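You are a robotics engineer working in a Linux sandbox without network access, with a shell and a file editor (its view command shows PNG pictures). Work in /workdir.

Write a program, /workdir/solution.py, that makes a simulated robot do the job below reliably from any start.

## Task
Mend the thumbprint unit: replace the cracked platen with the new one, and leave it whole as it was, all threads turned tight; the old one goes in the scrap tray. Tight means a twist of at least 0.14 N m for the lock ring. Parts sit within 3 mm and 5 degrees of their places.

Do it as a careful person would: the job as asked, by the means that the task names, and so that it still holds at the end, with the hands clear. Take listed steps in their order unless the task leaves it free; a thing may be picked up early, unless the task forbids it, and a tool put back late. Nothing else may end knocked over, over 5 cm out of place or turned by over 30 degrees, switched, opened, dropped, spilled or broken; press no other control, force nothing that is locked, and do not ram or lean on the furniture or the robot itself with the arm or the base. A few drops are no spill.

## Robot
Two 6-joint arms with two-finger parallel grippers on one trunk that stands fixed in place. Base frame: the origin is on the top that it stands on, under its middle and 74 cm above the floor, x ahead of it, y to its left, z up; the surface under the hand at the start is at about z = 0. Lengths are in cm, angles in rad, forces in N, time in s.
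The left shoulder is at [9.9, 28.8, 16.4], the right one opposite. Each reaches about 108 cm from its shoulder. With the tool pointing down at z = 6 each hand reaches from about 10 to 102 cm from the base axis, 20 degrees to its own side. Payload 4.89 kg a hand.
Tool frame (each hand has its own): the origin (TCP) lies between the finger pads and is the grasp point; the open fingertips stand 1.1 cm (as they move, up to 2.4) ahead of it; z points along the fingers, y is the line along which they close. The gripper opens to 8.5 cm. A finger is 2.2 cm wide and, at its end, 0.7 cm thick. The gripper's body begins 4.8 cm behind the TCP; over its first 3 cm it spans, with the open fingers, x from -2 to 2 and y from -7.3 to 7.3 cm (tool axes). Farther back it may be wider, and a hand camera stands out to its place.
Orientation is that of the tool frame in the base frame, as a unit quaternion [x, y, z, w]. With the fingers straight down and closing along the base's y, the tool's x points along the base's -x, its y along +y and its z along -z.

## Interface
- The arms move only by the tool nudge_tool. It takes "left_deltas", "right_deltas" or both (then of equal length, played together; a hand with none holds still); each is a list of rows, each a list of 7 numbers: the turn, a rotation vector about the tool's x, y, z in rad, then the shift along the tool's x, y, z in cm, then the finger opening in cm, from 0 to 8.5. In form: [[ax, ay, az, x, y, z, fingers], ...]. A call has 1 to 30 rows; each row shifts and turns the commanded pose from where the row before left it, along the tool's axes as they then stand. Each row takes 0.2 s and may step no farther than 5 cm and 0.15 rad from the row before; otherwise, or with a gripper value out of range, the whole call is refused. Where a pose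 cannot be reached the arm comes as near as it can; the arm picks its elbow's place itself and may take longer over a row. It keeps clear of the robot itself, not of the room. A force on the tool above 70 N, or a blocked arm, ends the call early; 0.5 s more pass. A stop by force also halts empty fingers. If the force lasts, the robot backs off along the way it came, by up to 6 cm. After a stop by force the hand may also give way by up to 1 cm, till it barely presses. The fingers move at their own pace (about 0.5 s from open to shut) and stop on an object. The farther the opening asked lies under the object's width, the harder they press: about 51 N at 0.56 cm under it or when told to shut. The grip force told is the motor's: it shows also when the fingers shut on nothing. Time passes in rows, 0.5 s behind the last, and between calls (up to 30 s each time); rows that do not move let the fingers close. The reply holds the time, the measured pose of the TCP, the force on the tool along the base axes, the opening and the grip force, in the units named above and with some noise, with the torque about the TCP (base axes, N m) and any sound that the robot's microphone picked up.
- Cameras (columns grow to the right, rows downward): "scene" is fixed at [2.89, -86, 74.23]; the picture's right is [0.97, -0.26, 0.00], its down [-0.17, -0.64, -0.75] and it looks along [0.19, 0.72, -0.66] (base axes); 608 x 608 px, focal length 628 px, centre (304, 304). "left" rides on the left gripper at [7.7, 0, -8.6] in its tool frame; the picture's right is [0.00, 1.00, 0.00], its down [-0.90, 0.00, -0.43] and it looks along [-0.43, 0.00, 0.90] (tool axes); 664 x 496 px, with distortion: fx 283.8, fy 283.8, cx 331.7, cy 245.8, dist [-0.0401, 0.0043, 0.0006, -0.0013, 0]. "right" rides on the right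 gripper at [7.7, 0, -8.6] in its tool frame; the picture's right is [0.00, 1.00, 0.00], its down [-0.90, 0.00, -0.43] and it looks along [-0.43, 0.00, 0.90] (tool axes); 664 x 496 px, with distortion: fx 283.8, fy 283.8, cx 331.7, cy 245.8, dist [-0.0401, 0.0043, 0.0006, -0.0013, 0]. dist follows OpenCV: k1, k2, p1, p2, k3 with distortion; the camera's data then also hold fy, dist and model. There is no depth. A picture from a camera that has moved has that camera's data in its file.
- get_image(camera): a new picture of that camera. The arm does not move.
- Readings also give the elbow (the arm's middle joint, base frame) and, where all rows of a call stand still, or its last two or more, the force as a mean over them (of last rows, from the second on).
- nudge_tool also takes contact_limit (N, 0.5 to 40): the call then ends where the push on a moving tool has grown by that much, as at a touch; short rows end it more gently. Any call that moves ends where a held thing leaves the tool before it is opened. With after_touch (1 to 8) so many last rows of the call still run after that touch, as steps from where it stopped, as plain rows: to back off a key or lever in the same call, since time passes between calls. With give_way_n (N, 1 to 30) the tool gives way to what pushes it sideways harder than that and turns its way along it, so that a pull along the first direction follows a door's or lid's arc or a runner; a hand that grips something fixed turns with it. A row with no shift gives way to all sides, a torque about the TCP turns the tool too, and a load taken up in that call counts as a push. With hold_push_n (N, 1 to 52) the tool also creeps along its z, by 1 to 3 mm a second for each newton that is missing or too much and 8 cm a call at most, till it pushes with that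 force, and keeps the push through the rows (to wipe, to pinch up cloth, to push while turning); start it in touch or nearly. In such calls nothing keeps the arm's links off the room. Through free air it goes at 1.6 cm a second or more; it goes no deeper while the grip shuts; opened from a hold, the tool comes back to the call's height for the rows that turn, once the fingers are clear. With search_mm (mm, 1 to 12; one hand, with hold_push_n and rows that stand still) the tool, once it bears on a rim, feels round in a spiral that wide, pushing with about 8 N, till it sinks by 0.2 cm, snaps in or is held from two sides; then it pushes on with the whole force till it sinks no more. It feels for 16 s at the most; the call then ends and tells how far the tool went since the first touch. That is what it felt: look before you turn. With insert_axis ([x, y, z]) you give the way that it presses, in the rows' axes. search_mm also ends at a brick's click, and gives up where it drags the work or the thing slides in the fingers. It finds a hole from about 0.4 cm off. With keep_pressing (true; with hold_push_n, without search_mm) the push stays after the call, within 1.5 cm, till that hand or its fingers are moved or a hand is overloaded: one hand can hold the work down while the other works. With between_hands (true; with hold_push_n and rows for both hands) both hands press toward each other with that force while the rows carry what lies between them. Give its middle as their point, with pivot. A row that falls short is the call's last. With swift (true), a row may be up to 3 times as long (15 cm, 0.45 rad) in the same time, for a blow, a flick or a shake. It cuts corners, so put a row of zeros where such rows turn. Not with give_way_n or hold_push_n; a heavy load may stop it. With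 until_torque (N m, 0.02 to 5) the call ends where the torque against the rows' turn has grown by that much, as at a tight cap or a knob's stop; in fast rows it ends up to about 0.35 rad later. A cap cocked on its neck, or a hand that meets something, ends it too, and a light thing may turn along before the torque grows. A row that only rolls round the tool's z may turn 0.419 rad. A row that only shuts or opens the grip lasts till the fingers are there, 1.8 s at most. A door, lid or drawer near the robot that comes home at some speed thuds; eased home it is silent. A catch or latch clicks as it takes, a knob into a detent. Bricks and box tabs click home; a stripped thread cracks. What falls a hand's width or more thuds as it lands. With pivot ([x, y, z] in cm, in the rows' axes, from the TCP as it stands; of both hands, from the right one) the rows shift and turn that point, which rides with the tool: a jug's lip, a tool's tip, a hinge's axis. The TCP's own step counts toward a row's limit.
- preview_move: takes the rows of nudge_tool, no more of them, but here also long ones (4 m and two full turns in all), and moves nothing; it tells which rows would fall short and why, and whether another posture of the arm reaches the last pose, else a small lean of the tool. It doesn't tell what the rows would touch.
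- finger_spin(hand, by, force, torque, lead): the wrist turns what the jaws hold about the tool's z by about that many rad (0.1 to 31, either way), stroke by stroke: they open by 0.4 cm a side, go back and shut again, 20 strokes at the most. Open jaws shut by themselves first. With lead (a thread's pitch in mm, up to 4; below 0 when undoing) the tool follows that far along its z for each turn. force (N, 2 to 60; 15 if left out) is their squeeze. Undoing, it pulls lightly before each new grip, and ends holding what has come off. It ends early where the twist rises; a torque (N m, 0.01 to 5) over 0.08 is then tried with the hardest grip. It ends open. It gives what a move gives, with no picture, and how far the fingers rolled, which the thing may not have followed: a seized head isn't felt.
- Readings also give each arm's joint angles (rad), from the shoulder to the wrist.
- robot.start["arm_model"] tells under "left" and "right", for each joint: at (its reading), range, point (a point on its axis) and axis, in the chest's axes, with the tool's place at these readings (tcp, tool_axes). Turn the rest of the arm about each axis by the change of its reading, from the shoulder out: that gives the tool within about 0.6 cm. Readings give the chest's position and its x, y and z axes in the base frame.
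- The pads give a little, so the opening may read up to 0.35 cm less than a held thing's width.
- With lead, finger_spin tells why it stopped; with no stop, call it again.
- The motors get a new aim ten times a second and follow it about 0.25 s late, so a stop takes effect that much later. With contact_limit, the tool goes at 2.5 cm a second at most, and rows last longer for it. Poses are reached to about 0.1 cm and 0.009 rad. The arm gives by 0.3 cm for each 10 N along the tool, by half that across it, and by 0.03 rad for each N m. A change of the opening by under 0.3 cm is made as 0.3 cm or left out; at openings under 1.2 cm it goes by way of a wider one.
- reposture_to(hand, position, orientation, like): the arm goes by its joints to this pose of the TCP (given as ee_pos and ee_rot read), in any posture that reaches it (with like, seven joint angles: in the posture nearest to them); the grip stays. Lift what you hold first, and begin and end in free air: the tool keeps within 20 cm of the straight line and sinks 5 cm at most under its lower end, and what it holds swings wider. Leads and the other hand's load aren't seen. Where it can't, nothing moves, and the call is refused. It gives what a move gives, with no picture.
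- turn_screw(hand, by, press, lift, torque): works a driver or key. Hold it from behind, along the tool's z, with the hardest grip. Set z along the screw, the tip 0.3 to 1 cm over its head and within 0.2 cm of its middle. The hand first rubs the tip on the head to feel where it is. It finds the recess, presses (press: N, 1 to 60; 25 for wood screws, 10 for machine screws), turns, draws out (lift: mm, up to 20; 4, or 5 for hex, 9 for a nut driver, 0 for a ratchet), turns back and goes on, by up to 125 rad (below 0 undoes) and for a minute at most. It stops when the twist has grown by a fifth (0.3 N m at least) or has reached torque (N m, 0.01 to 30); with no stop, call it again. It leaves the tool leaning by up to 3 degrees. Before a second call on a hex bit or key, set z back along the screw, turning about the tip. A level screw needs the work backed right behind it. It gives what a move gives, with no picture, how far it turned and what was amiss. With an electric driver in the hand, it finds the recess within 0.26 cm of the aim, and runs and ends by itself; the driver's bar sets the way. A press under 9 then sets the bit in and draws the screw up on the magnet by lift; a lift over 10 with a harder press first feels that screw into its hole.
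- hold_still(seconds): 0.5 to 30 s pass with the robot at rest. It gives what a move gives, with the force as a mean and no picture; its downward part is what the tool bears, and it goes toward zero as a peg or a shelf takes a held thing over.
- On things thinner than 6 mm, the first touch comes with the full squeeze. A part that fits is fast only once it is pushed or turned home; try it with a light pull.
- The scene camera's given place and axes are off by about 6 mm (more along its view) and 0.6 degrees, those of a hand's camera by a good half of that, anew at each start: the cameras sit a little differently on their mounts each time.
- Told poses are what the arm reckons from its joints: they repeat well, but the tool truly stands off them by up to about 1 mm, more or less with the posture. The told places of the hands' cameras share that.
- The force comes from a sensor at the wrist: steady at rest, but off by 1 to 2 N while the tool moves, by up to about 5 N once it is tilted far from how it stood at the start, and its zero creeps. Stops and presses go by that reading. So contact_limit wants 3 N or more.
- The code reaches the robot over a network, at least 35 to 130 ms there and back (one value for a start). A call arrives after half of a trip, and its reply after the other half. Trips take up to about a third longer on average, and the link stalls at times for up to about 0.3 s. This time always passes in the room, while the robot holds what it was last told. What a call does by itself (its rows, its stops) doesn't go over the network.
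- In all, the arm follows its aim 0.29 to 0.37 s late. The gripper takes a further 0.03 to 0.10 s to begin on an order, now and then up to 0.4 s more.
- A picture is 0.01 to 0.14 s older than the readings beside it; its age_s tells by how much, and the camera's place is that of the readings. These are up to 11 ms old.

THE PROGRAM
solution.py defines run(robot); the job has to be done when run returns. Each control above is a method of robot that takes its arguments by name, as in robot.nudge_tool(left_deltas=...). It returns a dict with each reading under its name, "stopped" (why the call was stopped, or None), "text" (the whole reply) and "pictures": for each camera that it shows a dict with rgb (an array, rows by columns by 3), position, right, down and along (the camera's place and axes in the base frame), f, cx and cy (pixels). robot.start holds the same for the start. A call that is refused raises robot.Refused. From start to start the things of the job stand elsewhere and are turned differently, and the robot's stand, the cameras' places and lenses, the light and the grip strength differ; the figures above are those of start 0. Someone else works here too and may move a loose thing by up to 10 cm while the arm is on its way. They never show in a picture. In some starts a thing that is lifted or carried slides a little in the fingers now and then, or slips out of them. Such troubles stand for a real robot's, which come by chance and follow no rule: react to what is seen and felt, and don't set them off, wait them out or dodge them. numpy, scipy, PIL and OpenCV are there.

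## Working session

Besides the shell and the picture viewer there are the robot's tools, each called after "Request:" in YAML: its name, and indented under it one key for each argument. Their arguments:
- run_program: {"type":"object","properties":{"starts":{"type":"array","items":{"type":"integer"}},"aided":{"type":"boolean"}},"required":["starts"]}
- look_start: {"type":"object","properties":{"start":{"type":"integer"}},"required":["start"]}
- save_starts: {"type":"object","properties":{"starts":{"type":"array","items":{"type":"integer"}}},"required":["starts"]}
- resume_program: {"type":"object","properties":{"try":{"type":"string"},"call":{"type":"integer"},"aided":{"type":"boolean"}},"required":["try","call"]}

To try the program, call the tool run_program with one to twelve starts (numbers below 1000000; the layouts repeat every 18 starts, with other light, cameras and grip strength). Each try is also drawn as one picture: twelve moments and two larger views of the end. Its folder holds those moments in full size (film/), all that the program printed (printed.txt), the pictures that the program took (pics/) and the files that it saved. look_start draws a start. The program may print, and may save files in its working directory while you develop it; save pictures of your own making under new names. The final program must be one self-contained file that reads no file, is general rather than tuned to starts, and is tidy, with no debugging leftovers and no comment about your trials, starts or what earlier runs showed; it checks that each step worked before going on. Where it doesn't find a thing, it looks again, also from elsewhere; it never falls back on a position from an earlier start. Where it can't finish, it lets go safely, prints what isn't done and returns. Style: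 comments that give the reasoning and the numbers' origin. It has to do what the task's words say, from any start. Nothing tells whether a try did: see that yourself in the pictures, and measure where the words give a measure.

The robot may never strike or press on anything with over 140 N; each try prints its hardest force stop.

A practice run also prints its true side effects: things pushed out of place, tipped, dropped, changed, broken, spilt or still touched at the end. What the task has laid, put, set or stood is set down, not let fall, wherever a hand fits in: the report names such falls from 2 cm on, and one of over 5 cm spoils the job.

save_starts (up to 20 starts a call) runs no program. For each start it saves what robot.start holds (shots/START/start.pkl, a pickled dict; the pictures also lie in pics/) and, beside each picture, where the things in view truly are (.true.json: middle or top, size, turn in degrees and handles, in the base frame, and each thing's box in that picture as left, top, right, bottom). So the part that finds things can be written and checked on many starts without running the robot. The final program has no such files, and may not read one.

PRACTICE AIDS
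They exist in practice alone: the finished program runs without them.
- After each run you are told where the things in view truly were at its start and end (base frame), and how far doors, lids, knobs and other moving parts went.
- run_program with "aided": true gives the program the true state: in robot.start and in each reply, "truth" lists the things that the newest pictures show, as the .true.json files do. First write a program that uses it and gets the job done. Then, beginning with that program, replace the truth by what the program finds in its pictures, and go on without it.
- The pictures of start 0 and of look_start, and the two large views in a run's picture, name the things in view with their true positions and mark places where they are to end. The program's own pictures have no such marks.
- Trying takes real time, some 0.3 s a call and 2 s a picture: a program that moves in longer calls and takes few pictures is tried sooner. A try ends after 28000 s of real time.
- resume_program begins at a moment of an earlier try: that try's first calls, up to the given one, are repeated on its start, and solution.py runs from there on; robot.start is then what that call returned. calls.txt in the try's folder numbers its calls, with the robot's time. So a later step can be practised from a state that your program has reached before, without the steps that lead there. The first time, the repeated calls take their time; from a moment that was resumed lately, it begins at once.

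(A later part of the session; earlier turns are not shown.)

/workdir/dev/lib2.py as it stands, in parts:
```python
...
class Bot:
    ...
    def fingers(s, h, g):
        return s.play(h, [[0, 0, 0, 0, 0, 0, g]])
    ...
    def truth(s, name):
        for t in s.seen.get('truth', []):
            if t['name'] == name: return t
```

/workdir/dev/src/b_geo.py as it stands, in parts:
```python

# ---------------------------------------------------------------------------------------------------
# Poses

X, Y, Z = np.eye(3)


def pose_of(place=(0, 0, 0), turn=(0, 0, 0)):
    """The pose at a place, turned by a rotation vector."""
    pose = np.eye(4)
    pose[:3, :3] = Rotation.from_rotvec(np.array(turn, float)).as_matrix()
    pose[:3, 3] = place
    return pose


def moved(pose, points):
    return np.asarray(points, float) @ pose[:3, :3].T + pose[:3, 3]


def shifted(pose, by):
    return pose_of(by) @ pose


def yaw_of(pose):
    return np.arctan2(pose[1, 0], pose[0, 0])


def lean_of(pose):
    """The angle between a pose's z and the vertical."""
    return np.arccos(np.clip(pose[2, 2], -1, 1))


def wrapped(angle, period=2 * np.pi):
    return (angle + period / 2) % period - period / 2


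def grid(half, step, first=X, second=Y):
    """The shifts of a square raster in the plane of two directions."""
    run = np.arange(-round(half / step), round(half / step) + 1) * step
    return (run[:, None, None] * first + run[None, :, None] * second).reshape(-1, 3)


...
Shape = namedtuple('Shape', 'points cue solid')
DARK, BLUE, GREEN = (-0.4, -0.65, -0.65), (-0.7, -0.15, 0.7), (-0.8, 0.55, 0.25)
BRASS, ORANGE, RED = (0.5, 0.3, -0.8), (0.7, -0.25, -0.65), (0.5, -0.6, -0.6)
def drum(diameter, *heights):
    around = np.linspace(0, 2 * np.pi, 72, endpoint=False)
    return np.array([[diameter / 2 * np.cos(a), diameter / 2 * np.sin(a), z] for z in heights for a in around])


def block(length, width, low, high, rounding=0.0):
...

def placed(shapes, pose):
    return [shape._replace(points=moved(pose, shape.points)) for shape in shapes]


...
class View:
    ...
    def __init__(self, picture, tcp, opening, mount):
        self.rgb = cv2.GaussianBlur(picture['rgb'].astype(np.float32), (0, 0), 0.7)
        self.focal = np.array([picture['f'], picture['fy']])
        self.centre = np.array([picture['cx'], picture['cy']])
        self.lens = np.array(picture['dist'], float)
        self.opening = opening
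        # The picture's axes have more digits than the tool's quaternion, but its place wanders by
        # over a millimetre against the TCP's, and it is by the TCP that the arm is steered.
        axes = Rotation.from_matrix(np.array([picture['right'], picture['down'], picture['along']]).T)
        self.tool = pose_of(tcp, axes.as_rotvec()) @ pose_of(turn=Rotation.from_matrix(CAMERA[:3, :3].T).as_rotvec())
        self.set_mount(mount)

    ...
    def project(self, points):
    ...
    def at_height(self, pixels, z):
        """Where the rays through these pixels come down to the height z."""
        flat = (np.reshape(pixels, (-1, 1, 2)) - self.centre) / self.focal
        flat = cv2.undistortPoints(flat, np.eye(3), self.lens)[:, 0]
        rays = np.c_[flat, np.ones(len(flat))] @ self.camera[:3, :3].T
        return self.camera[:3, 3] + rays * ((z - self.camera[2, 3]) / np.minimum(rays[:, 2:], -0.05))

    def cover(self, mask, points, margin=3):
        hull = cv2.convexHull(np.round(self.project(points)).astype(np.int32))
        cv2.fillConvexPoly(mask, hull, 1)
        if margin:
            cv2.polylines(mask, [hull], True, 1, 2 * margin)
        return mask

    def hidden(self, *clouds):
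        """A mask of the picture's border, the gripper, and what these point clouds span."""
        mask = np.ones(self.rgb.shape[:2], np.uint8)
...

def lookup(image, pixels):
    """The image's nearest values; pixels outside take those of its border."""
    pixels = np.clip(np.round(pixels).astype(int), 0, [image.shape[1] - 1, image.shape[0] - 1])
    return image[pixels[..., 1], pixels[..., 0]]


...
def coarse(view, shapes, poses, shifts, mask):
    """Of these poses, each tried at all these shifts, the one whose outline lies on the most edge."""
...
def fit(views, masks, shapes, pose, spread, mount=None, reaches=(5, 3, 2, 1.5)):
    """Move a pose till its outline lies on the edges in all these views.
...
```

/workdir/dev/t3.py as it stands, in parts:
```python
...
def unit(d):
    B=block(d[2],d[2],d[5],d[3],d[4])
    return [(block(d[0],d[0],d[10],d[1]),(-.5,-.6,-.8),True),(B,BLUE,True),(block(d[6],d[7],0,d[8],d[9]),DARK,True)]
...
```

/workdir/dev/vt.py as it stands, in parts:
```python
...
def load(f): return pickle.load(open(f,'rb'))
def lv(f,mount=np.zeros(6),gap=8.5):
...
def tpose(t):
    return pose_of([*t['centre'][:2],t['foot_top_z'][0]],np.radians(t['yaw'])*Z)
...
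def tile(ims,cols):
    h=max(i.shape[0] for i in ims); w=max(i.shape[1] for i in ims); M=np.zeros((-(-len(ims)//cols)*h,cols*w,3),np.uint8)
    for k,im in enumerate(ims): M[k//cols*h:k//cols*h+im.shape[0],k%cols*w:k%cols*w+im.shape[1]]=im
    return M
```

View /tmp/a.png

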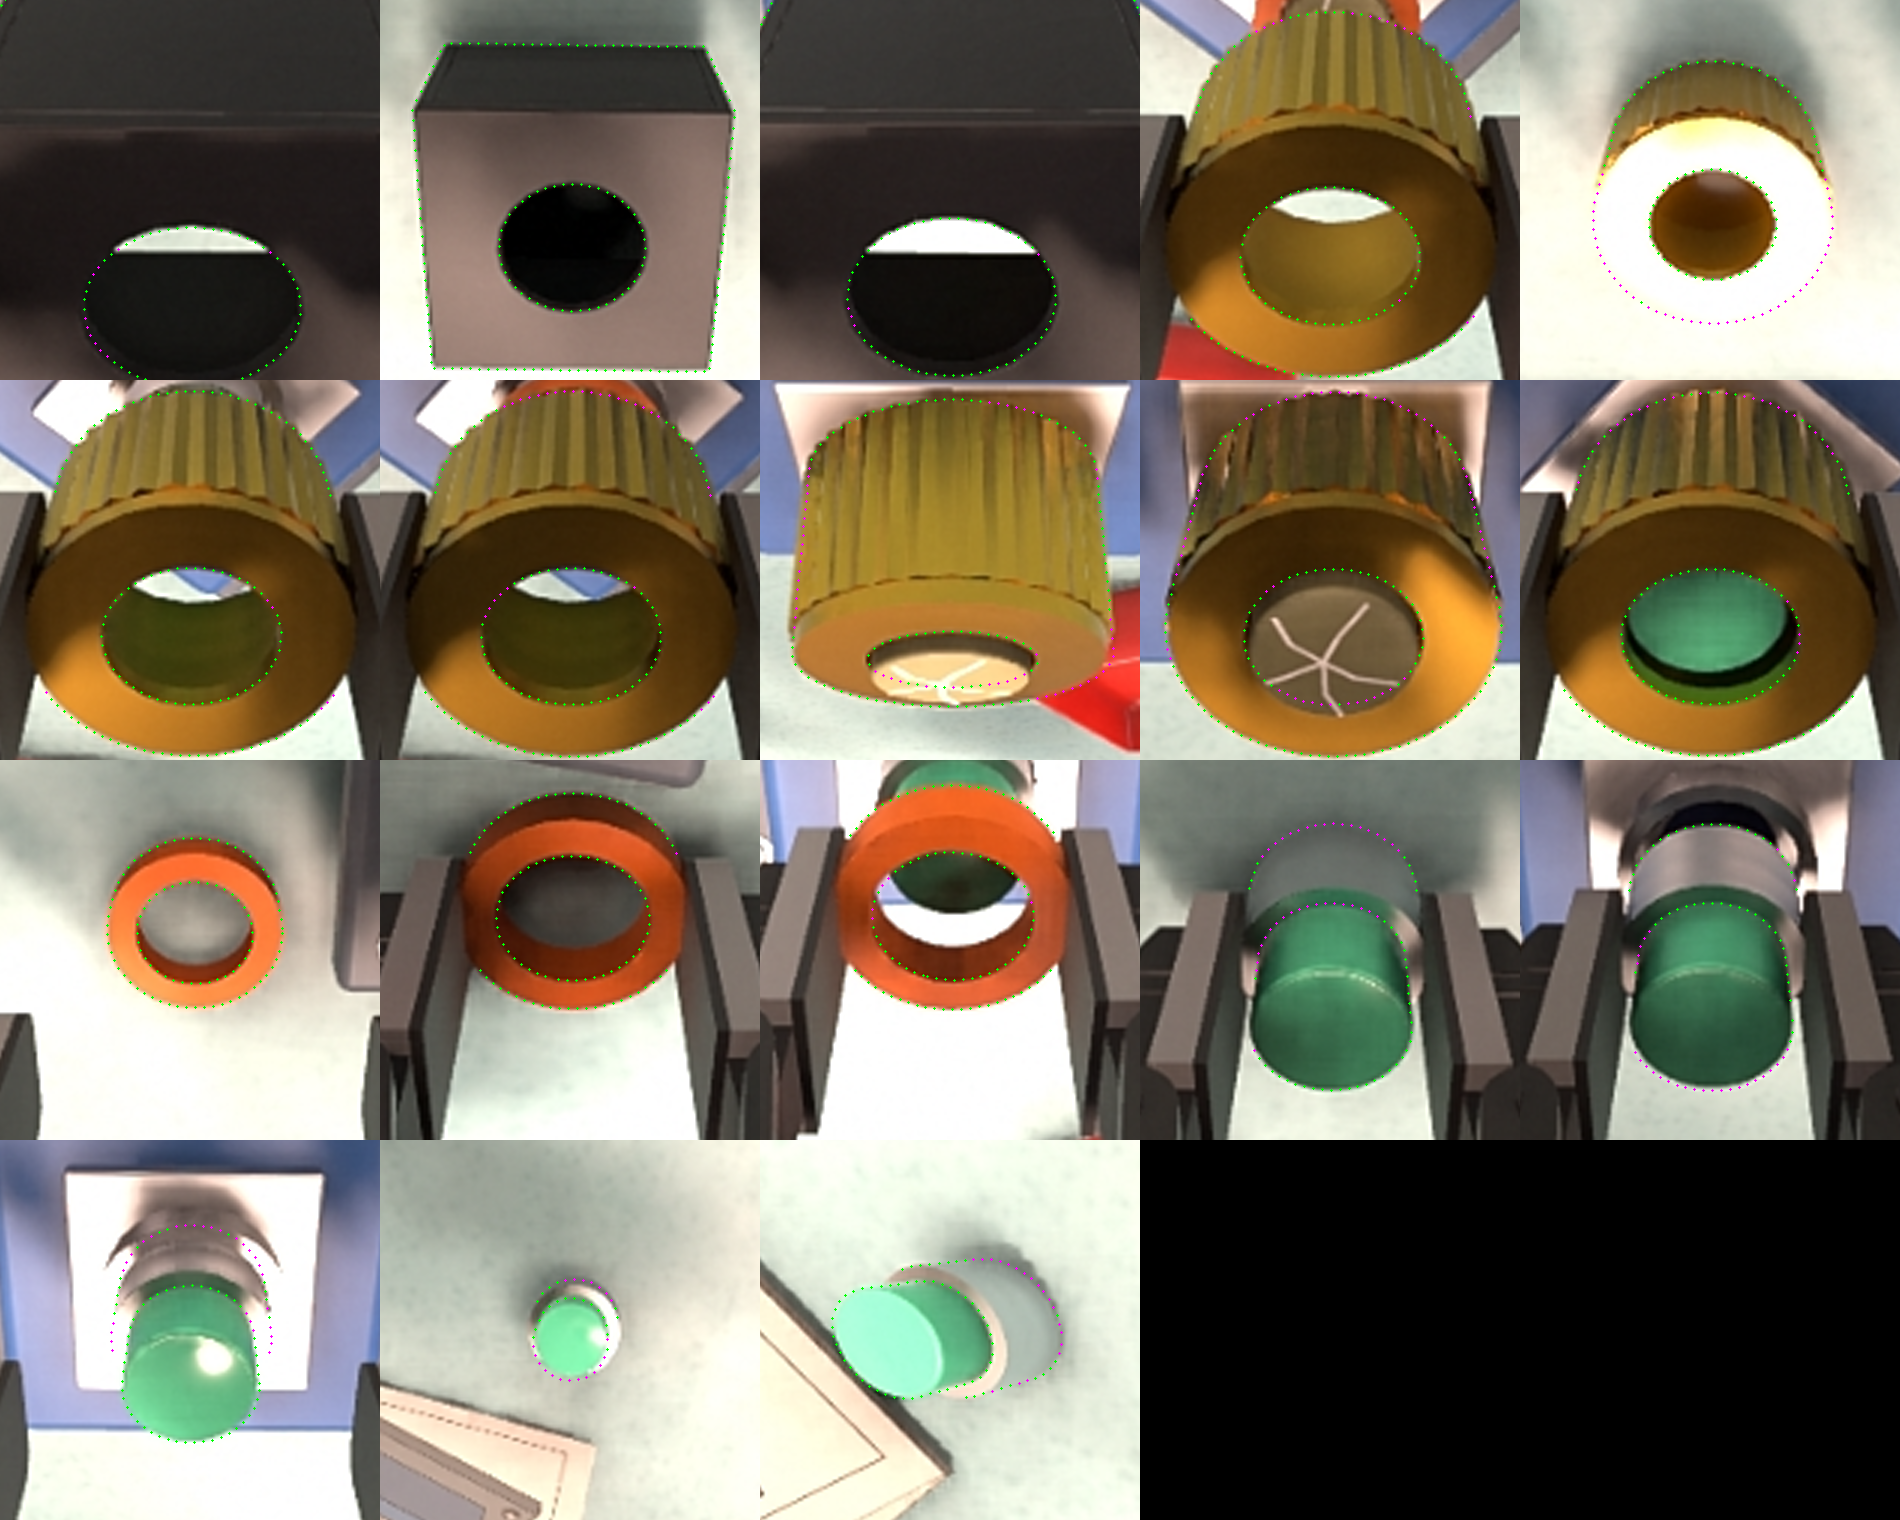

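```bash
cd /workdir && python3 - <<'E'
s=open('dev/src/b_geo.py').read()
s=s.replace('''def placed(shapes, pose):
    return [shape._replace(points=moved(pose, shape.points)) for shape in shapes]
''','''def raised(shapes, by):
    return [shape._replace(points=shape.points + by * Z) for shape in shapes]


def rim(diameter, z):
    return Shape(drum(diameter, z), None, False)


def platen_shapes(cue):
    """A glass with a rounded edge on a metal foot, which mirrors its surroundings and so has no colour."""
    return [Shape(np.r_[drum(2.17, 1.8, 3.08), drum(1.98, 3.18)], cue, True), Shape(drum(2.78, 0, 1.8), None, True)]


# width: between the fingers.  period: the turn after which it looks the same (0: round).
# colour: a test on a pixel's log(green / red), log(blue / green) and log brightness against the table.
# grip: the TCP's height over the foot.  seat: the foot's height in the unit.
Thing = namedtuple('Thing', 'name shapes width height period colour grip seat', defaults=(0, 0))

UNIT = Thing('unit', [Shape(block(8.04, 8.04, 1.33, 5.04, 0.46), BLUE, True), Shape(block(13, 12, 0, 1.47, 0.3), DARK, True)],
             13, 6.3, np.pi, lambda green, blue, light: (green > 0.15) & (blue > 0.25))
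TRAY = Thing('scrap tray', [Shape(block(13, 10, 0, 2.8, 0.3), RED, True)],
             13, 2.8, np.pi, lambda green, blue, light: (green < -0.5) & (blue > -0.45))
GUIDE = Thing('finger guide', [rim(2.73, 3.85), Shape(block(5.5, 5.5, 0, 3.85), DARK, True)],
              5.5, 3.85, np.pi / 2, lambda green, blue, light: (light < -0.3) & (abs(green + 0.1) < 0.22) & (abs(blue) < 0.3),
              grip=3.2, seat=5.0)
RING = Thing('lock ring', [rim(2.35, 2.85), Shape(drum(4.38, 0, 2.85), BRASS, True)],
             4.4, 2.85, 0, lambda green, blue, light: (green > -0.6) & (blue < -0.45), grip=3.0, seat=5.6)
# The fingertips stop just above the seal's foot, so that it can be set on the table.
SEAL = Thing('seal', [rim(2.29, 0.8), Shape(drum(3.4, 0, 0.8), ORANGE, True)],
             3.4, 0.8, 0, lambda green, blue, light: (green < -0.5) & (blue < -0.4), grip=2.52, seat=7.3)
# A platen is held by its metal foot, with the fingertips just above the 0.8 cm that sink into the neck.
NEW = Thing('new platen', platen_shapes(GREEN),
            2.8, 3.2, 0, lambda green, blue, light: (green > 0.33) & (blue < -0.13), grip=3.4, seat=5.5)
OLD = Thing('cracked platen', platen_shapes(None),
            2.8, 3.2, 0, lambda green, blue, light: (abs(green + 0.1) < 0.17) & (abs(blue + 0.45) < 0.25), grip=3.4, seat=5.5)
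WHOLE = UNIT._replace(shapes=raised(GUIDE.shapes[1:], GUIDE.seat) + UNIT.shapes)
''')
open('dev/src/b_geo.py','w').write(s)
E
cat > dev/t6.py <<'E'
import sys; sys.path.insert(0,'dev')
from vt import *
mounts=load('dev/mounts.pkl')
def chroma(v):
    L=np.log(cv2.GaussianBlur(v.rgb,(0,0),1.0)+6)
    return L[...,1]-L[...,0], L[...,2]-L[...,1], L[...,1]
for i in range(12):
  for f in ('survey_left','survey_right','plat'):
    try: v=lv(f'runs/010_start{i}/{f}.pkl')
    except: continue
    g,b,l=chroma(v); out=[]
    def at(P):
        uv=v.project(np.array(P,float)); ok=lookup(v.hidden(),uv)==0
        return np.round([np.median(lookup(a,uv[ok])) for a in (g,b,l)],2) if ok.any() else None
    out.append(at(grid(12,1)+[20,0,0]))
    t=v.truth
    out.append(at(moved(tpose(t['platen']),grid(.7,.2)+3.2*Z)) if 'platen' in t else None)
    out.append(at(moved(tpose(t['thumbprint unit']),drum(7,5))) if 'thumbprint unit' in t else None)
    out.append(at(moved(tpose(t['thumbprint unit']),drum(4.2,8.85))) if 'thumbprint unit' in t else None)
    out.append(at(moved(tpose(t['thumbprint unit']),grid(.7,.2)+8.7*Z)) if 'thumbprint unit' in t else None)
    out.append(at(moved(tpose(t['scrap tray']),grid(3,.5))) if 'scrap tray' in t and 'centre' in t['scrap tray'] else None)
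    print(i,f[-4:],*out)
E
python3 dev/t6.py
```

```text
0 left [ 0.13 -0.08  5.02] [ 0.49 -0.27  5.25] [0.16 0.18 3.99] [-0.07 -0.08  4.05] [-0.08 -0.33  4.88] [-1.   -0.16  4.22]
0 ight [ 0.09 -0.08  5.16] [ 0.31 -0.21  5.35] [0.08 0.09 4.08] [-0.08 -0.08  4.09] [-0.1  -0.35  4.93] [-1.41 -0.28  3.9 ]
0 plat [ 0.1  -0.08  5.08] [ 0.61 -0.32  5.27] [0.09 0.05 4.1 ] [-0.08 -0.08  4.12] [-0.1  -0.37  5.02] [-1.23 -0.23  3.74]
1 left [ 0.16 -0.02  5.11] [ 0.69 -0.27  5.31] [0.2  0.28 4.3 ] [-0.04 -0.01  4.25] [-0.04 -0.23  5.13] [-0.63 -0.08  4.86]
1 ight [ 0.   -0.06  5.46] [ 0.39 -0.13  5.56] [-0.07  0.1   5.05] [-0.18 -0.09  5.08] [-0.02 -0.21  5.54] [-0.92 -0.19  4.64]
1 plat [ 0.02 -0.07  5.28] [ 0.59 -0.32  5.52] [-0.01  0.1   4.62] [-0.17 -0.07  4.56] [-0.14 -0.3   5.4 ] [-1.49 -0.29  4.08]
2 left [ 0.15 -0.02  5.29] [ 0.47 -0.18  5.42] [0.17 0.17 4.45] [-0.03 -0.02  4.47] [-0.05 -0.24  5.31] [-0.89 -0.11  4.54]
2 ight [ 0.12 -0.05  5.14] [ 0.68 -0.28  5.43] [0.02 0.03 4.61] [-0.07 -0.08  4.72] [-0.06 -0.25  5.22] [-1.22 -0.19  4.04]
2 plat [ 0.14 -0.05  5.09] [ 0.69 -0.3   5.14] [0.1  0.06 4.13] [-0.06 -0.06  4.23] [-0.08 -0.38  4.94] None
3 left [0.18 0.   5.11] [ 0.16 -0.07  5.49] [0.18 0.23 4.36] [-0.03 -0.02  4.46] [-0.04 -0.22  5.17] [-0.69 -0.06  4.69]
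3 ight [ 0.15 -0.02  5.11] [ 0.6  -0.22  5.31] [0.06 0.12 4.61] [-0.04 -0.04  4.61] [-0.05 -0.23  5.25] [-1.24 -0.15  4.09]
3 plat [ 0.18 -0.01  5.07] [ 0.67 -0.26  5.21] [0.12 0.11 4.29] [-0.03 -0.02  4.31] [-0.04 -0.26  5.05] [-1.42 -0.22  3.71]
4 left [ 0.12 -0.02  4.95] [ 0.72 -0.28  5.12] [0.11 0.22 4.12] [-0.09 -0.03  4.15] [-0.09 -0.26  5.01] [-0.78 -0.08  4.6 ]
4 ight [ 0.09 -0.05  4.94] [ 0.72 -0.31  5.12] [0.04 0.09 4.21] [-0.1  -0.06  4.37] [-0.1  -0.3   4.94] [-1.26 -0.19  3.99]
4 plat [ 0.1  -0.05  5.15] [ 0.58 -0.29  5.3 ] [0.1  0.05 3.96] [ 0.05 -0.08  3.84] None None
5 left [ 0.13 -0.05  4.9 ] [ 0.67 -0.31  5.12] [0.13 0.17 4.06] [-0.08 -0.05  4.02] [-0.09 -0.29  4.88] [-0.76 -0.12  4.53]
5 ight [ 0.14 -0.03  4.96] [ 0.7  -0.29  5.16] [0.09 0.12 4.07] [-0.05 -0.05  4.2 ] [-0.06 -0.25  4.94] [-1.22 -0.18  3.97]
5 plat [ 0.15 -0.03  4.95] [ 0.66 -0.29  5.1 ] [0.12 0.09 3.91] [-0.04 -0.04  4.09] [-0.06 -0.3   4.82] [-1.33 -0.2   3.67]
6 left [ 0.1  -0.05  5.01] [ 0.69 -0.3   5.23] [0.09 0.17 4.28] [-0.12 -0.07  4.25] [-0.12 -0.3   5.08] [-1.01 -0.14  4.32]
6 ight [ 0.13 -0.05  4.93] [ 0.73 -0.31  5.15] [0.07 0.08 4.33] [-0.07 -0.07  4.36] [-0.07 -0.28  5.06] [-1.3  -0.21  3.87]
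6 plat [ 0.13 -0.04  5.05] [ 0.42 -0.24  5.24] [0.12 0.12 4.08] [-0.06 -0.04  4.06] [-0.08 -0.28  5.06] [-1.35 -0.22  3.84]
7 left [ 0.08 -0.06  5.13] [ 0.6  -0.29  5.31] [0.04 0.03 4.13] [-0.12 -0.05  4.15] [-0.14 -0.36  4.8 ] [-0.93 -0.12  4.51]
7 ight [ 0.07 -0.04  5.12] [ 0.21 -0.13  5.45] [0.06 0.2  4.26] [-0.11 -0.03  4.23] [-0.11 -0.24  5.14] [-1.24 -0.17  4.06]
7 plat [ 0.09 -0.04  5.02] [ 0.64 -0.3   5.06] None None None [-1.37 -0.2   3.85]
8 left [ 0.09 -0.06  5.08] [ 0.64 -0.3   5.29] [0.1  0.15 4.21] [-0.09 -0.06  4.18] [-0.11 -0.27  5.09] [-0.72 -0.13  4.75]
8 ight [ 0.06 -0.05  5.03] [ 0.56 -0.28  5.27] [0.02 0.14 4.35] [-0.11 -0.07  4.4 ] [-0.1  -0.25  5.06] [-1.27 -0.19  4.09]
8 plat [ 0.09 -0.05  5.05] [ 0.67 -0.3   5.12] [0.3  0.36 4.23] None None [-1.41 -0.23  3.84]
9 left [ 0.12 -0.06  5.13] [ 0.16 -0.11  4.99] [0.07 0.07 4.35] [-0.08 -0.06  4.25] [-0.1  -0.32  4.41] [-0.89 -0.13  4.58]
9 ight [ 0.12 -0.05  5.37] [ 0.73 -0.31  5.3 ] [0.07 0.05 4.39] [-0.06 -0.06  4.46] [-0.08 -0.36  5.17] [-1.22 -0.2   4.33]
9 plat [ 0.13 -0.05  5.25] [ 0.67 -0.29  5.33] [0.12 0.   3.79] [-0.07 -0.09  4.26] [-0.09 -0.26  4.19] [-1.15 -0.18  4.23]
10 left [ 0.1  -0.09  5.15] None [0.06 0.15 4.36] [-0.08 -0.09  4.38] [-0.08 -0.29  5.12] [-1.29 -0.24  3.97]
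10 ight [ 0.1  -0.09  5.22] None [0.07 0.02 4.31] [-0.1  -0.09  4.4 ] [-0.14 -0.35  4.86] [-1.21 -0.22  4.16]
10 plat [ 0.12 -0.08  5.16] [ 0.71 -0.35  5.24] [0.1  0.13 4.22] [-0.09 -0.1   4.39] [-0.08 -0.27  5.17] [-1.44 -0.3   3.84]
11 left [ 0.14 -0.06  5.27] None [0.12 0.21 4.51] [-0.07 -0.06  4.4 ] [-0.07 -0.28  5.16] [-0.7  -0.12  4.84]
11 ight [ 0.1  -0.06  5.2 ] [ 0.68 -0.32  5.28] [0.06 0.12 4.49] [-0.09 -0.08  4.53] [-0.09 -0.29  5.21] [-1.21 -0.2   4.24]
11 plat [ 0.13 -0.06  5.04] [ 0.67 -0.32  5.11] [0.18 0.27 3.79] None None None
```

```bash
cd /workdir && python3 - <<'E'
s=open('dev/src/b_geo.py').read()
s=s.replace('''        self.opening = opening
        # The picture's''','''        self.opening = opening
        red, green, blue = np.log(cv2.GaussianBlur(self.rgb, (0, 0), 1.0) + 6).transpose(2, 0, 1)
        self.tints = green - red, blue - green, green - np.median(green[:250])  # the upper half is mostly table
        # The picture's''')
s=s.replace('''def lookup(image''','''    def bare_table(self):
        """Where the picture shows the teal table top, or a glare so wide and even that only it can be."""
        green, blue, _ = self.tints
        teal = (green > 0.025) & (green < 0.33) & (blue > -0.2) & (blue < 0.12)
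        return teal | (cv2.erode(self.rgb[..., 1], np.ones((21, 21))) > 225)


def lookup(image''').replace('''        return mask


    def bare''','''        return mask

    def bare''')
s+='''

# ---------------------------------------------------------------------------------------------------
# Finding things

def standing(thing):
    """How a thing on the table may differ from a guess: by its place, and by its yaw unless it is round."""
    return [1, 1, 0, 0, 0, 0.1 if thing.period else 0]


def sightings(view, thing, mask):
    """The poses at which this picture shows the thing standing on the table, each with its share of edge."""
    patches = cv2.morphologyEx((thing.colour(*view.tints) & (mask == 0)).astype(np.uint8), cv2.MORPH_OPEN, np.ones((2, 2)))
    count, _, stats, centres = cv2.connectedComponentsWithStats(cv2.morphologyEx(patches, cv2.MORPH_CLOSE, np.ones((9, 9))))
    found = []
    for k in range(1, count):
        middle = view.at_height(centres[k], 0.6 * thing.height)[0]
        distance = np.linalg.norm(middle - view.camera[:3, 3])
        pixel = distance / view.focal[0]
        size = np.sqrt(stats[k, cv2.CC_STAT_AREA]) * pixel
        if distance > 75 or not 0.22 * thing.width < size < 1.8 * thing.width:
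            continue
        poses = [pose_of(middle * [1, 1, 0], yaw * Z) for yaw in np.arange(0, thing.period or 0.1, np.pi / 24)]
        pose = coarse(view, thing.shapes, poses, grid(0.5 + 0.2 * thing.width, max(2.5 * pixel, 0.03 * thing.width)), mask)
        pose, share = fit([view], [mask], thing.shapes, pose, standing(thing))
        if share > 0.45 and coloured(view, thing, pose, mask) > 0.12:
            found.append((share, pose))
    return sorted(found, key=lambda sighting: -sighting[0])


def coloured(view, thing, pose, mask):
    """The share of a thing's visible area that has its colour; 0 if most of the thing is hidden."""
    inside = np.zeros_like(mask)
    for shape in thing.shapes:
        view.cover(inside, moved(pose, shape.points), 0)
    visible = (inside > 0) & (mask == 0)
    return thing.colour(*view.tints)[visible].mean() if visible.sum() > 0.4 * inside.sum() else 0.0


class Table:
    """A map in cells of 1 cm: where bare table has been seen, and where only something else."""

    CELLS = np.stack([*np.meshgrid(np.arange(-15.0, 70), np.arange(-60.0, 61), indexing='ij'), np.zeros((85, 121))], -1)

    def __init__(self):
        self.seen = np.zeros(self.CELLS.shape[:2], bool)
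        self.bare = self.seen.copy()

    def add(self, view):
        # One ray that reaches the table proves a cell bare, whatever hides it from other sides.
        pixels = view.project(self.CELLS)
        seen = (lookup(view.hidden(), pixels) == 0) & ((self.CELLS - view.camera[:3, 3]) @ view.camera[:3, 2] > 5)
        self.seen |= seen
        self.bare |= seen & lookup(view.bare_table(), pixels)

    def strange(self, known):
        """The cells taken by anything 3 cm wide that is none of the known (place, radius) things."""
        taken = self.seen & ~self.bare
        for place, radius in known:
            taken &= np.linalg.norm(self.CELLS - place * [1, 1, 0], axis=-1) > radius
        return cv2.morphologyEx(taken.astype(np.uint8), cv2.MORPH_OPEN, np.ones((3, 3))) > 0
'''
open('dev/src/b_geo.py','w').write(s)
E
cat > dev/t7.py <<'E'
import sys; sys.path.insert(0,'dev')
from vt import *
import time
ims=[]
for i in range(12):
  tb=Table()
  for f in ('survey_left','survey_right'):
    v=lv(f'runs/010_start{i}/{f}.pkl'); tb.add(v); out=[]; t0=time.time()
    for th,n in ((WHOLE._replace(),'thumbprint unit'),(TRAY,'scrap tray'),(NEW,'platen')):
        s=sightings(v,th,v.hidden()); t=v.truth.get(n)
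        T=pose_of([*t.get('centre',t.get('top'))[:2],0],np.radians(t['yaw'])*Z) if t else np.eye(4)
        out.append((n[:4],bool(t),[(round(float(a),2),(p-T)[:2,3].round(1).tolist(),int(np.degrees(wrapped(yaw_of(p)-yaw_of(T),th.period))) if th.period else 0) for a,p in s]))
    print(i,f[-4:],round(time.time()-t0,1),*out)
  im=np.zeros((85,121,3),np.uint8); im[tb.seen]=(0,0,120); im[tb.bare]=(0,200,0); im[tb.strange([])]=(0,0,255)
  ims.append(cv2.resize(im[::-1,::-1],None,fx=3.6,fy=3.6,interpolation=0))
cv2.imwrite('/tmp/a.png',tile(ims,4))
E
OMP_NUM_THREADS=1 python3 dev/t7.py
```

```text
0 left 0.5 ('thum', True, [(0.91, [-0.5, -0.2], 0)]) ('scra', True, [(0.9, [-0.5, -0.0], 0)]) ('plat', True, [(0.91, [-0.3, -0.4], 0)])
0 ight 0.4 ('thum', True, []) ('scra', True, [(0.81, [-0.4, 0.3], 0)]) ('plat', True, [(0.95, [-0.5, -0.3], 0)])
1 left 0.6 ('thum', True, [(0.87, [-0.4, -0.4], 0)]) ('scra', True, [(0.94, [-0.3, -0.1], 0)]) ('plat', True, [(0.87, [-0.2, -0.7], 0)])
1 ight 0.1 ('thum', True, []) ('scra', True, [(0.93, [0.4, 0.2], 0)]) ('plat', True, [(1.0, [0.1, -0.2], 0)])
2 left 0.5 ('thum', True, [(0.68, [-0.0, 0.2], 0)]) ('scra', True, [(0.56, [0.2, -0.0], 0)]) ('plat', True, [(0.9, [-0.3, 0.6], 0)])
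2 ight 0.6 ('thum', True, [(0.46, [49.1, -14.4], -80)]) ('scra', True, [(0.83, [0.1, -0.6], 0)]) ('plat', True, [(0.92, [0.2, -0.4], 0)])
3 left 0.6 ('thum', True, [(1.0, [0.0, -0.1], 0)]) ('scra', True, [(0.81, [0.2, -0.1], 0)]) ('plat', True, [(0.83, [-0.1, -0.2], 0)])
3 ight 0.7 ('thum', True, []) ('scra', True, [(0.75, [-0.2, 0.1], 0)]) ('plat', True, [(0.67, [-0.4, 0.1], 0), (0.55, [47.2, -8.4], 0)])
4 left 0.6 ('thum', True, [(0.96, [-0.2, 0.3], 0)]) ('scra', True, [(0.95, [-0.0, 0.5], 0)]) ('plat', True, [(1.0, [-0.4, 0.2], 0)])
4 ight 0.5 ('thum', True, []) ('scra', True, [(0.57, [0.3, -0.5], -1)]) ('plat', True, [(0.73, [-0.0, -0.1], 0)])
5 left 0.6 ('thum', True, []) ('scra', True, [(0.76, [-0.0, -0.2], 0)]) ('plat', True, [(0.89, [-0.1, -0.5], 0)])
5 ight 0.5 ('thum', True, [(0.78, [0.0, -0.0], 0)]) ('scra', True, []) ('plat', True, [(0.5, [0.1, 0.2], 0), (0.45, [28.4, -30.9], 0)])
6 left 0.5 ('thum', True, [(0.9, [0.1, -0.2], 0)]) ('scra', True, [(0.96, [0.0, -0.0], 0)]) ('plat', True, [(0.92, [0.0, -0.3], 0)])
6 ight 0.8 ('thum', True, []) ('scra', True, [(0.89, [-0.3, 0.1], 0)]) ('plat', True, [(0.85, [-0.5, -0.1], 0)])
7 left 0.5 ('thum', True, [(0.98, [0.8, -0.2], 0)]) ('scra', True, [(0.9, [0.7, -0.1], 0)]) ('plat', True, [(0.86, [0.8, -0.1], 0)])
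7 ight 0.7 ('thum', True, []) ('scra', True, [(0.87, [0.1, 0.2], 0)]) ('plat', True, [(0.88, [0.1, 0.2], 0), (0.48, [12.3, -32.2], 0)])
8 left 0.5 ('thum', True, [(0.94, [-0.2, 0.0], 0)]) ('scra', True, [(0.86, [-0.2, 0.1], 0)]) ('plat', True, [(0.75, [-0.3, 0.1], 0)])
8 ight 0.6 ('thum', True, []) ('scra', True, [(0.94, [-0.1, 0.5], 0)]) ('plat', True, [(0.96, [-0.2, 0.1], 0), (0.48, [9.8, -35.1], 0)])
9 left 0.5 ('thum', True, []) ('scra', True, [(0.53, [-0.8, -0.3], 0)]) ('plat', True, [])
9 ight 0.6 ('thum', True, [(0.84, [-0.2, -0.4], 0)]) ('scra', True, [(0.69, [-0.3, -0.5], 0)]) ('plat', True, [(0.97, [-0.0, -0.1], 0)])
10 left 0.5 ('thum', True, []) ('scra', True, [(0.45, [0.1, 0.1], 0)]) ('plat', True, [])
10 ight 0.4 ('thum', True, [(0.71, [0.4, -0.7], -1)]) ('scra', True, [(0.9, [0.3, -0.6], 0)]) ('plat', True, [])
11 left 0.3 ('thum', True, [(1.0, [-0.0, -0.7], 0)]) ('scra', True, [(0.67, [0.0, -0.4], 0)]) ('plat', True, [])
11 ight 0.2 ('thum', True, []) ('scra', True, [(0.88, [0.1, -0.1], 0)]) ('plat', True, [(0.87, [0.0, -0.5], 0)])
```

View /tmp/a.png

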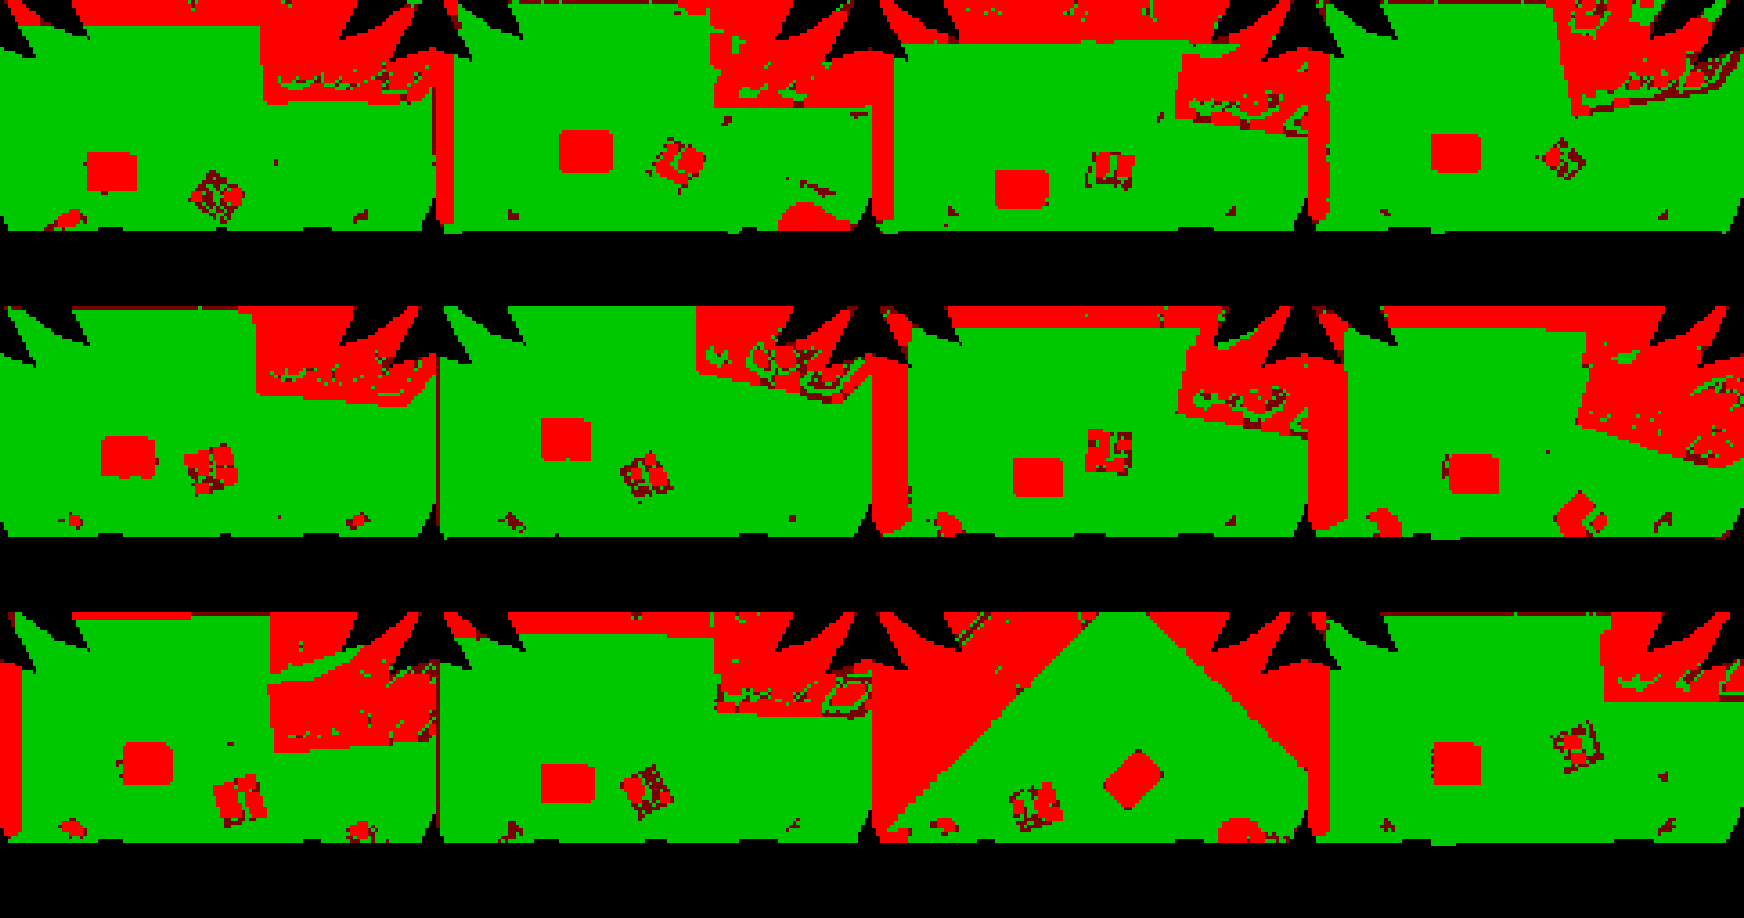

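```bash
cd /workdir && python3 - <<'E'
s=open('dev/src/b_geo.py').read()
s=s.replace("lambda green, blue, light: (green > 0.15) & (blue > 0.25))","lambda green, blue, light: (green + blue > 0.33) & (blue > 0.14))")
s=s.replace('''        green, blue, _ = self.tints
        teal = (green > 0.025) & (green < 0.33) & (blue > -0.2) & (blue < 0.12)
        return teal | (cv2.erode(self.rgb[..., 1], np.ones((21, 21))) > 225)
''','''        green, blue, light = self.tints
        teal = (green > 0.025) & (green < 0.33) & (blue > -0.2) & (blue < 0.1) & (light > -0.7)
        glare = cv2.erode(self.rgb[..., 1], np.ones((15, 15))) > 215
        return cv2.morphologyEx((teal | glare).astype(np.uint8), cv2.MORPH_OPEN, np.ones((9, 9))) > 0
''')
s=s.replace('''        if share > 0.45 and coloured(view, thing, pose, mask) > 0.12:
''','''        # The leaflet has pictures of all the parts; the real ones have table round them.
        near = area_of(view, thing, pose, 8)
        around = (area_of(view, thing, pose, 24) > near) & (mask == 0)
        if share > 0.45 and coloured(view, thing, pose, mask) > 0.1 and view.bare_table()[around].sum() > 0.2 * around.sum():
''')
s=s.replace('''def coloured(view, thing, pose, mask):
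    """The share of a thing's visible area that has its colour; 0 if most of the thing is hidden."""
    inside = np.zeros_like(mask)
    for shape in thing.shapes:
        view.cover(inside, moved(pose, shape.points), 0)
    visible = (inside > 0) & (mask == 0)
''','''def cloud_of(thing, pose):
    return moved(pose, np.concatenate([shape.points for shape in thing.shapes]))


def area_of(view, thing, pose, margin=0):
    return view.cover(np.zeros(view.rgb.shape[:2], np.uint8), cloud_of(thing, pose), margin) > 0


def coloured(view, thing, pose, mask):
    """The share of a thing's visible area that has its colour; 0 if most of the thing is hidden."""
    inside = area_of(view, thing, pose)
    visible = inside & (mask == 0)
''')
open('dev/src/b_geo.py','w').write(s)
E
OMP_NUM_THREADS=1 python3 dev/t7.py
```

```text
0 left 0.7 ('thum', True, [(0.91, [-0.5, -0.2], 0), (0.56, [53.5, 2.9], -53)]) ('scra', True, [(0.9, [-0.5, -0.0], 0)]) ('plat', True, [(0.91, [-0.3, -0.4], 0)])
0 ight 0.7 ('thum', True, [(0.92, [-0.7, -0.0], 0)]) ('scra', True, [(0.81, [-0.4, 0.3], 0)]) ('plat', True, [(0.95, [-0.5, -0.3], 0)])
1 left 0.6 ('thum', True, [(0.87, [-0.4, -0.4], 0)]) ('scra', True, [(0.94, [-0.3, -0.1], 0)]) ('plat', True, [(0.87, [-0.2, -0.7], 0)])
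1 ight 0.3 ('thum', True, []) ('scra', True, [(0.93, [0.4, 0.2], 0)]) ('plat', True, [(1.0, [0.1, -0.2], 0)])
2 left 0.5 ('thum', True, [(0.67, [-0.0, 0.2], 0)]) ('scra', True, [(0.56, [0.2, -0.0], 0)]) ('plat', True, [(0.9, [-0.3, 0.6], 0)])
2 ight 0.9 ('thum', True, []) ('scra', True, [(0.83, [0.1, -0.6], 0)]) ('plat', True, [(0.92, [0.2, -0.4], 0)])
3 left 0.7 ('thum', True, [(1.0, [0.0, -0.1], 0)]) ('scra', True, [(0.81, [0.2, -0.1], 0)]) ('plat', True, [(0.83, [-0.1, -0.2], 0)])
3 ight 0.9 ('thum', True, [(1.0, [-0.4, 0.2], 0)]) ('scra', True, [(0.75, [-0.2, 0.1], 0)]) ('plat', True, [(0.67, [-0.4, 0.1], 0)])
4 left 0.6 ('thum', True, [(0.96, [-0.2, 0.3], 0)]) ('scra', True, [(0.95, [-0.0, 0.5], 0)]) ('plat', True, [(1.0, [-0.4, 0.2], 0)])
4 ight 0.8 ('thum', True, [(0.85, [0.2, -0.3], 0)]) ('scra', True, [(0.57, [0.3, -0.5], -1)]) ('plat', True, [(0.73, [-0.0, -0.1], 0)])
5 left 0.6 ('thum', True, [(1.0, [-0.2, -0.3], 0)]) ('scra', True, [(0.76, [-0.0, -0.2], 0)]) ('plat', True, [(0.89, [-0.1, -0.5], 0)])
5 ight 0.8 ('thum', True, [(0.77, [0.0, -0.0], 0)]) ('scra', True, []) ('plat', True, [(0.5, [0.1, 0.2], 0)])
6 left 0.6 ('thum', True, [(0.89, [0.1, -0.2], 0)]) ('scra', True, [(0.96, [0.0, -0.0], 0)]) ('plat', True, [(0.92, [0.0, -0.3], 0)])
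6 ight 0.9 ('thum', True, [(0.93, [-0.3, -0.1], 0), (0.58, [40.6, -16.8], -86)]) ('scra', True, [(0.89, [-0.3, 0.1], 0)]) ('plat', True, [(0.85, [-0.5, -0.1], 0)])
7 left 0.6 ('thum', True, [(0.97, [0.8, -0.2], 0)]) ('scra', True, [(0.9, [0.7, -0.1], 0)]) ('plat', True, [(0.86, [0.8, -0.1], 0)])
7 ight 1.0 ('thum', True, [(0.99, [0.1, 0.2], 0)]) ('scra', True, [(0.87, [0.1, 0.2], 0)]) ('plat', True, [(0.88, [0.1, 0.2], 0)])
8 left 0.6 ('thum', True, [(0.94, [-0.2, 0.0], 0)]) ('scra', True, [(0.86, [-0.2, 0.1], 0)]) ('plat', True, [(0.75, [-0.3, 0.1], 0)])
8 ight 1.0 ('thum', True, []) ('scra', True, [(0.94, [-0.1, 0.5], 0)]) ('plat', True, [(0.96, [-0.2, 0.1], 0)])
9 left 0.6 ('thum', True, [(0.6, [-0.7, -0.8], 0)]) ('scra', True, [(0.53, [-0.8, -0.3], 0)]) ('plat', True, [])
9 ight 0.9 ('thum', True, [(0.84, [-0.2, -0.4], 0), (0.6, [48.5, -14.8], -28)]) ('scra', True, [(0.69, [-0.3, -0.5], 0)]) ('plat', True, [(0.97, [-0.0, -0.1], 0)])
10 left 0.5 ('thum', True, [(0.89, [0.0, 0.1], 0)]) ('scra', True, [(0.45, [0.1, 0.1], 0)]) ('plat', True, [])
10 ight 0.4 ('thum', True, [(0.7, [0.4, -0.7], 0)]) ('scra', True, [(0.9, [0.3, -0.6], 0)]) ('plat', True, [])
11 left 0.5 ('thum', True, [(1.0, [-0.0, -0.7], 0)]) ('scra', True, [(0.67, [0.0, -0.4], 0)]) ('plat', True, [])
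11 ight 0.7 ('thum', True, [(0.98, [0.1, -0.3], 0)]) ('scra', True, [(0.88, [0.1, -0.1], 0)]) ('plat', True, [(0.87, [0.0, -0.5], 0)])
```

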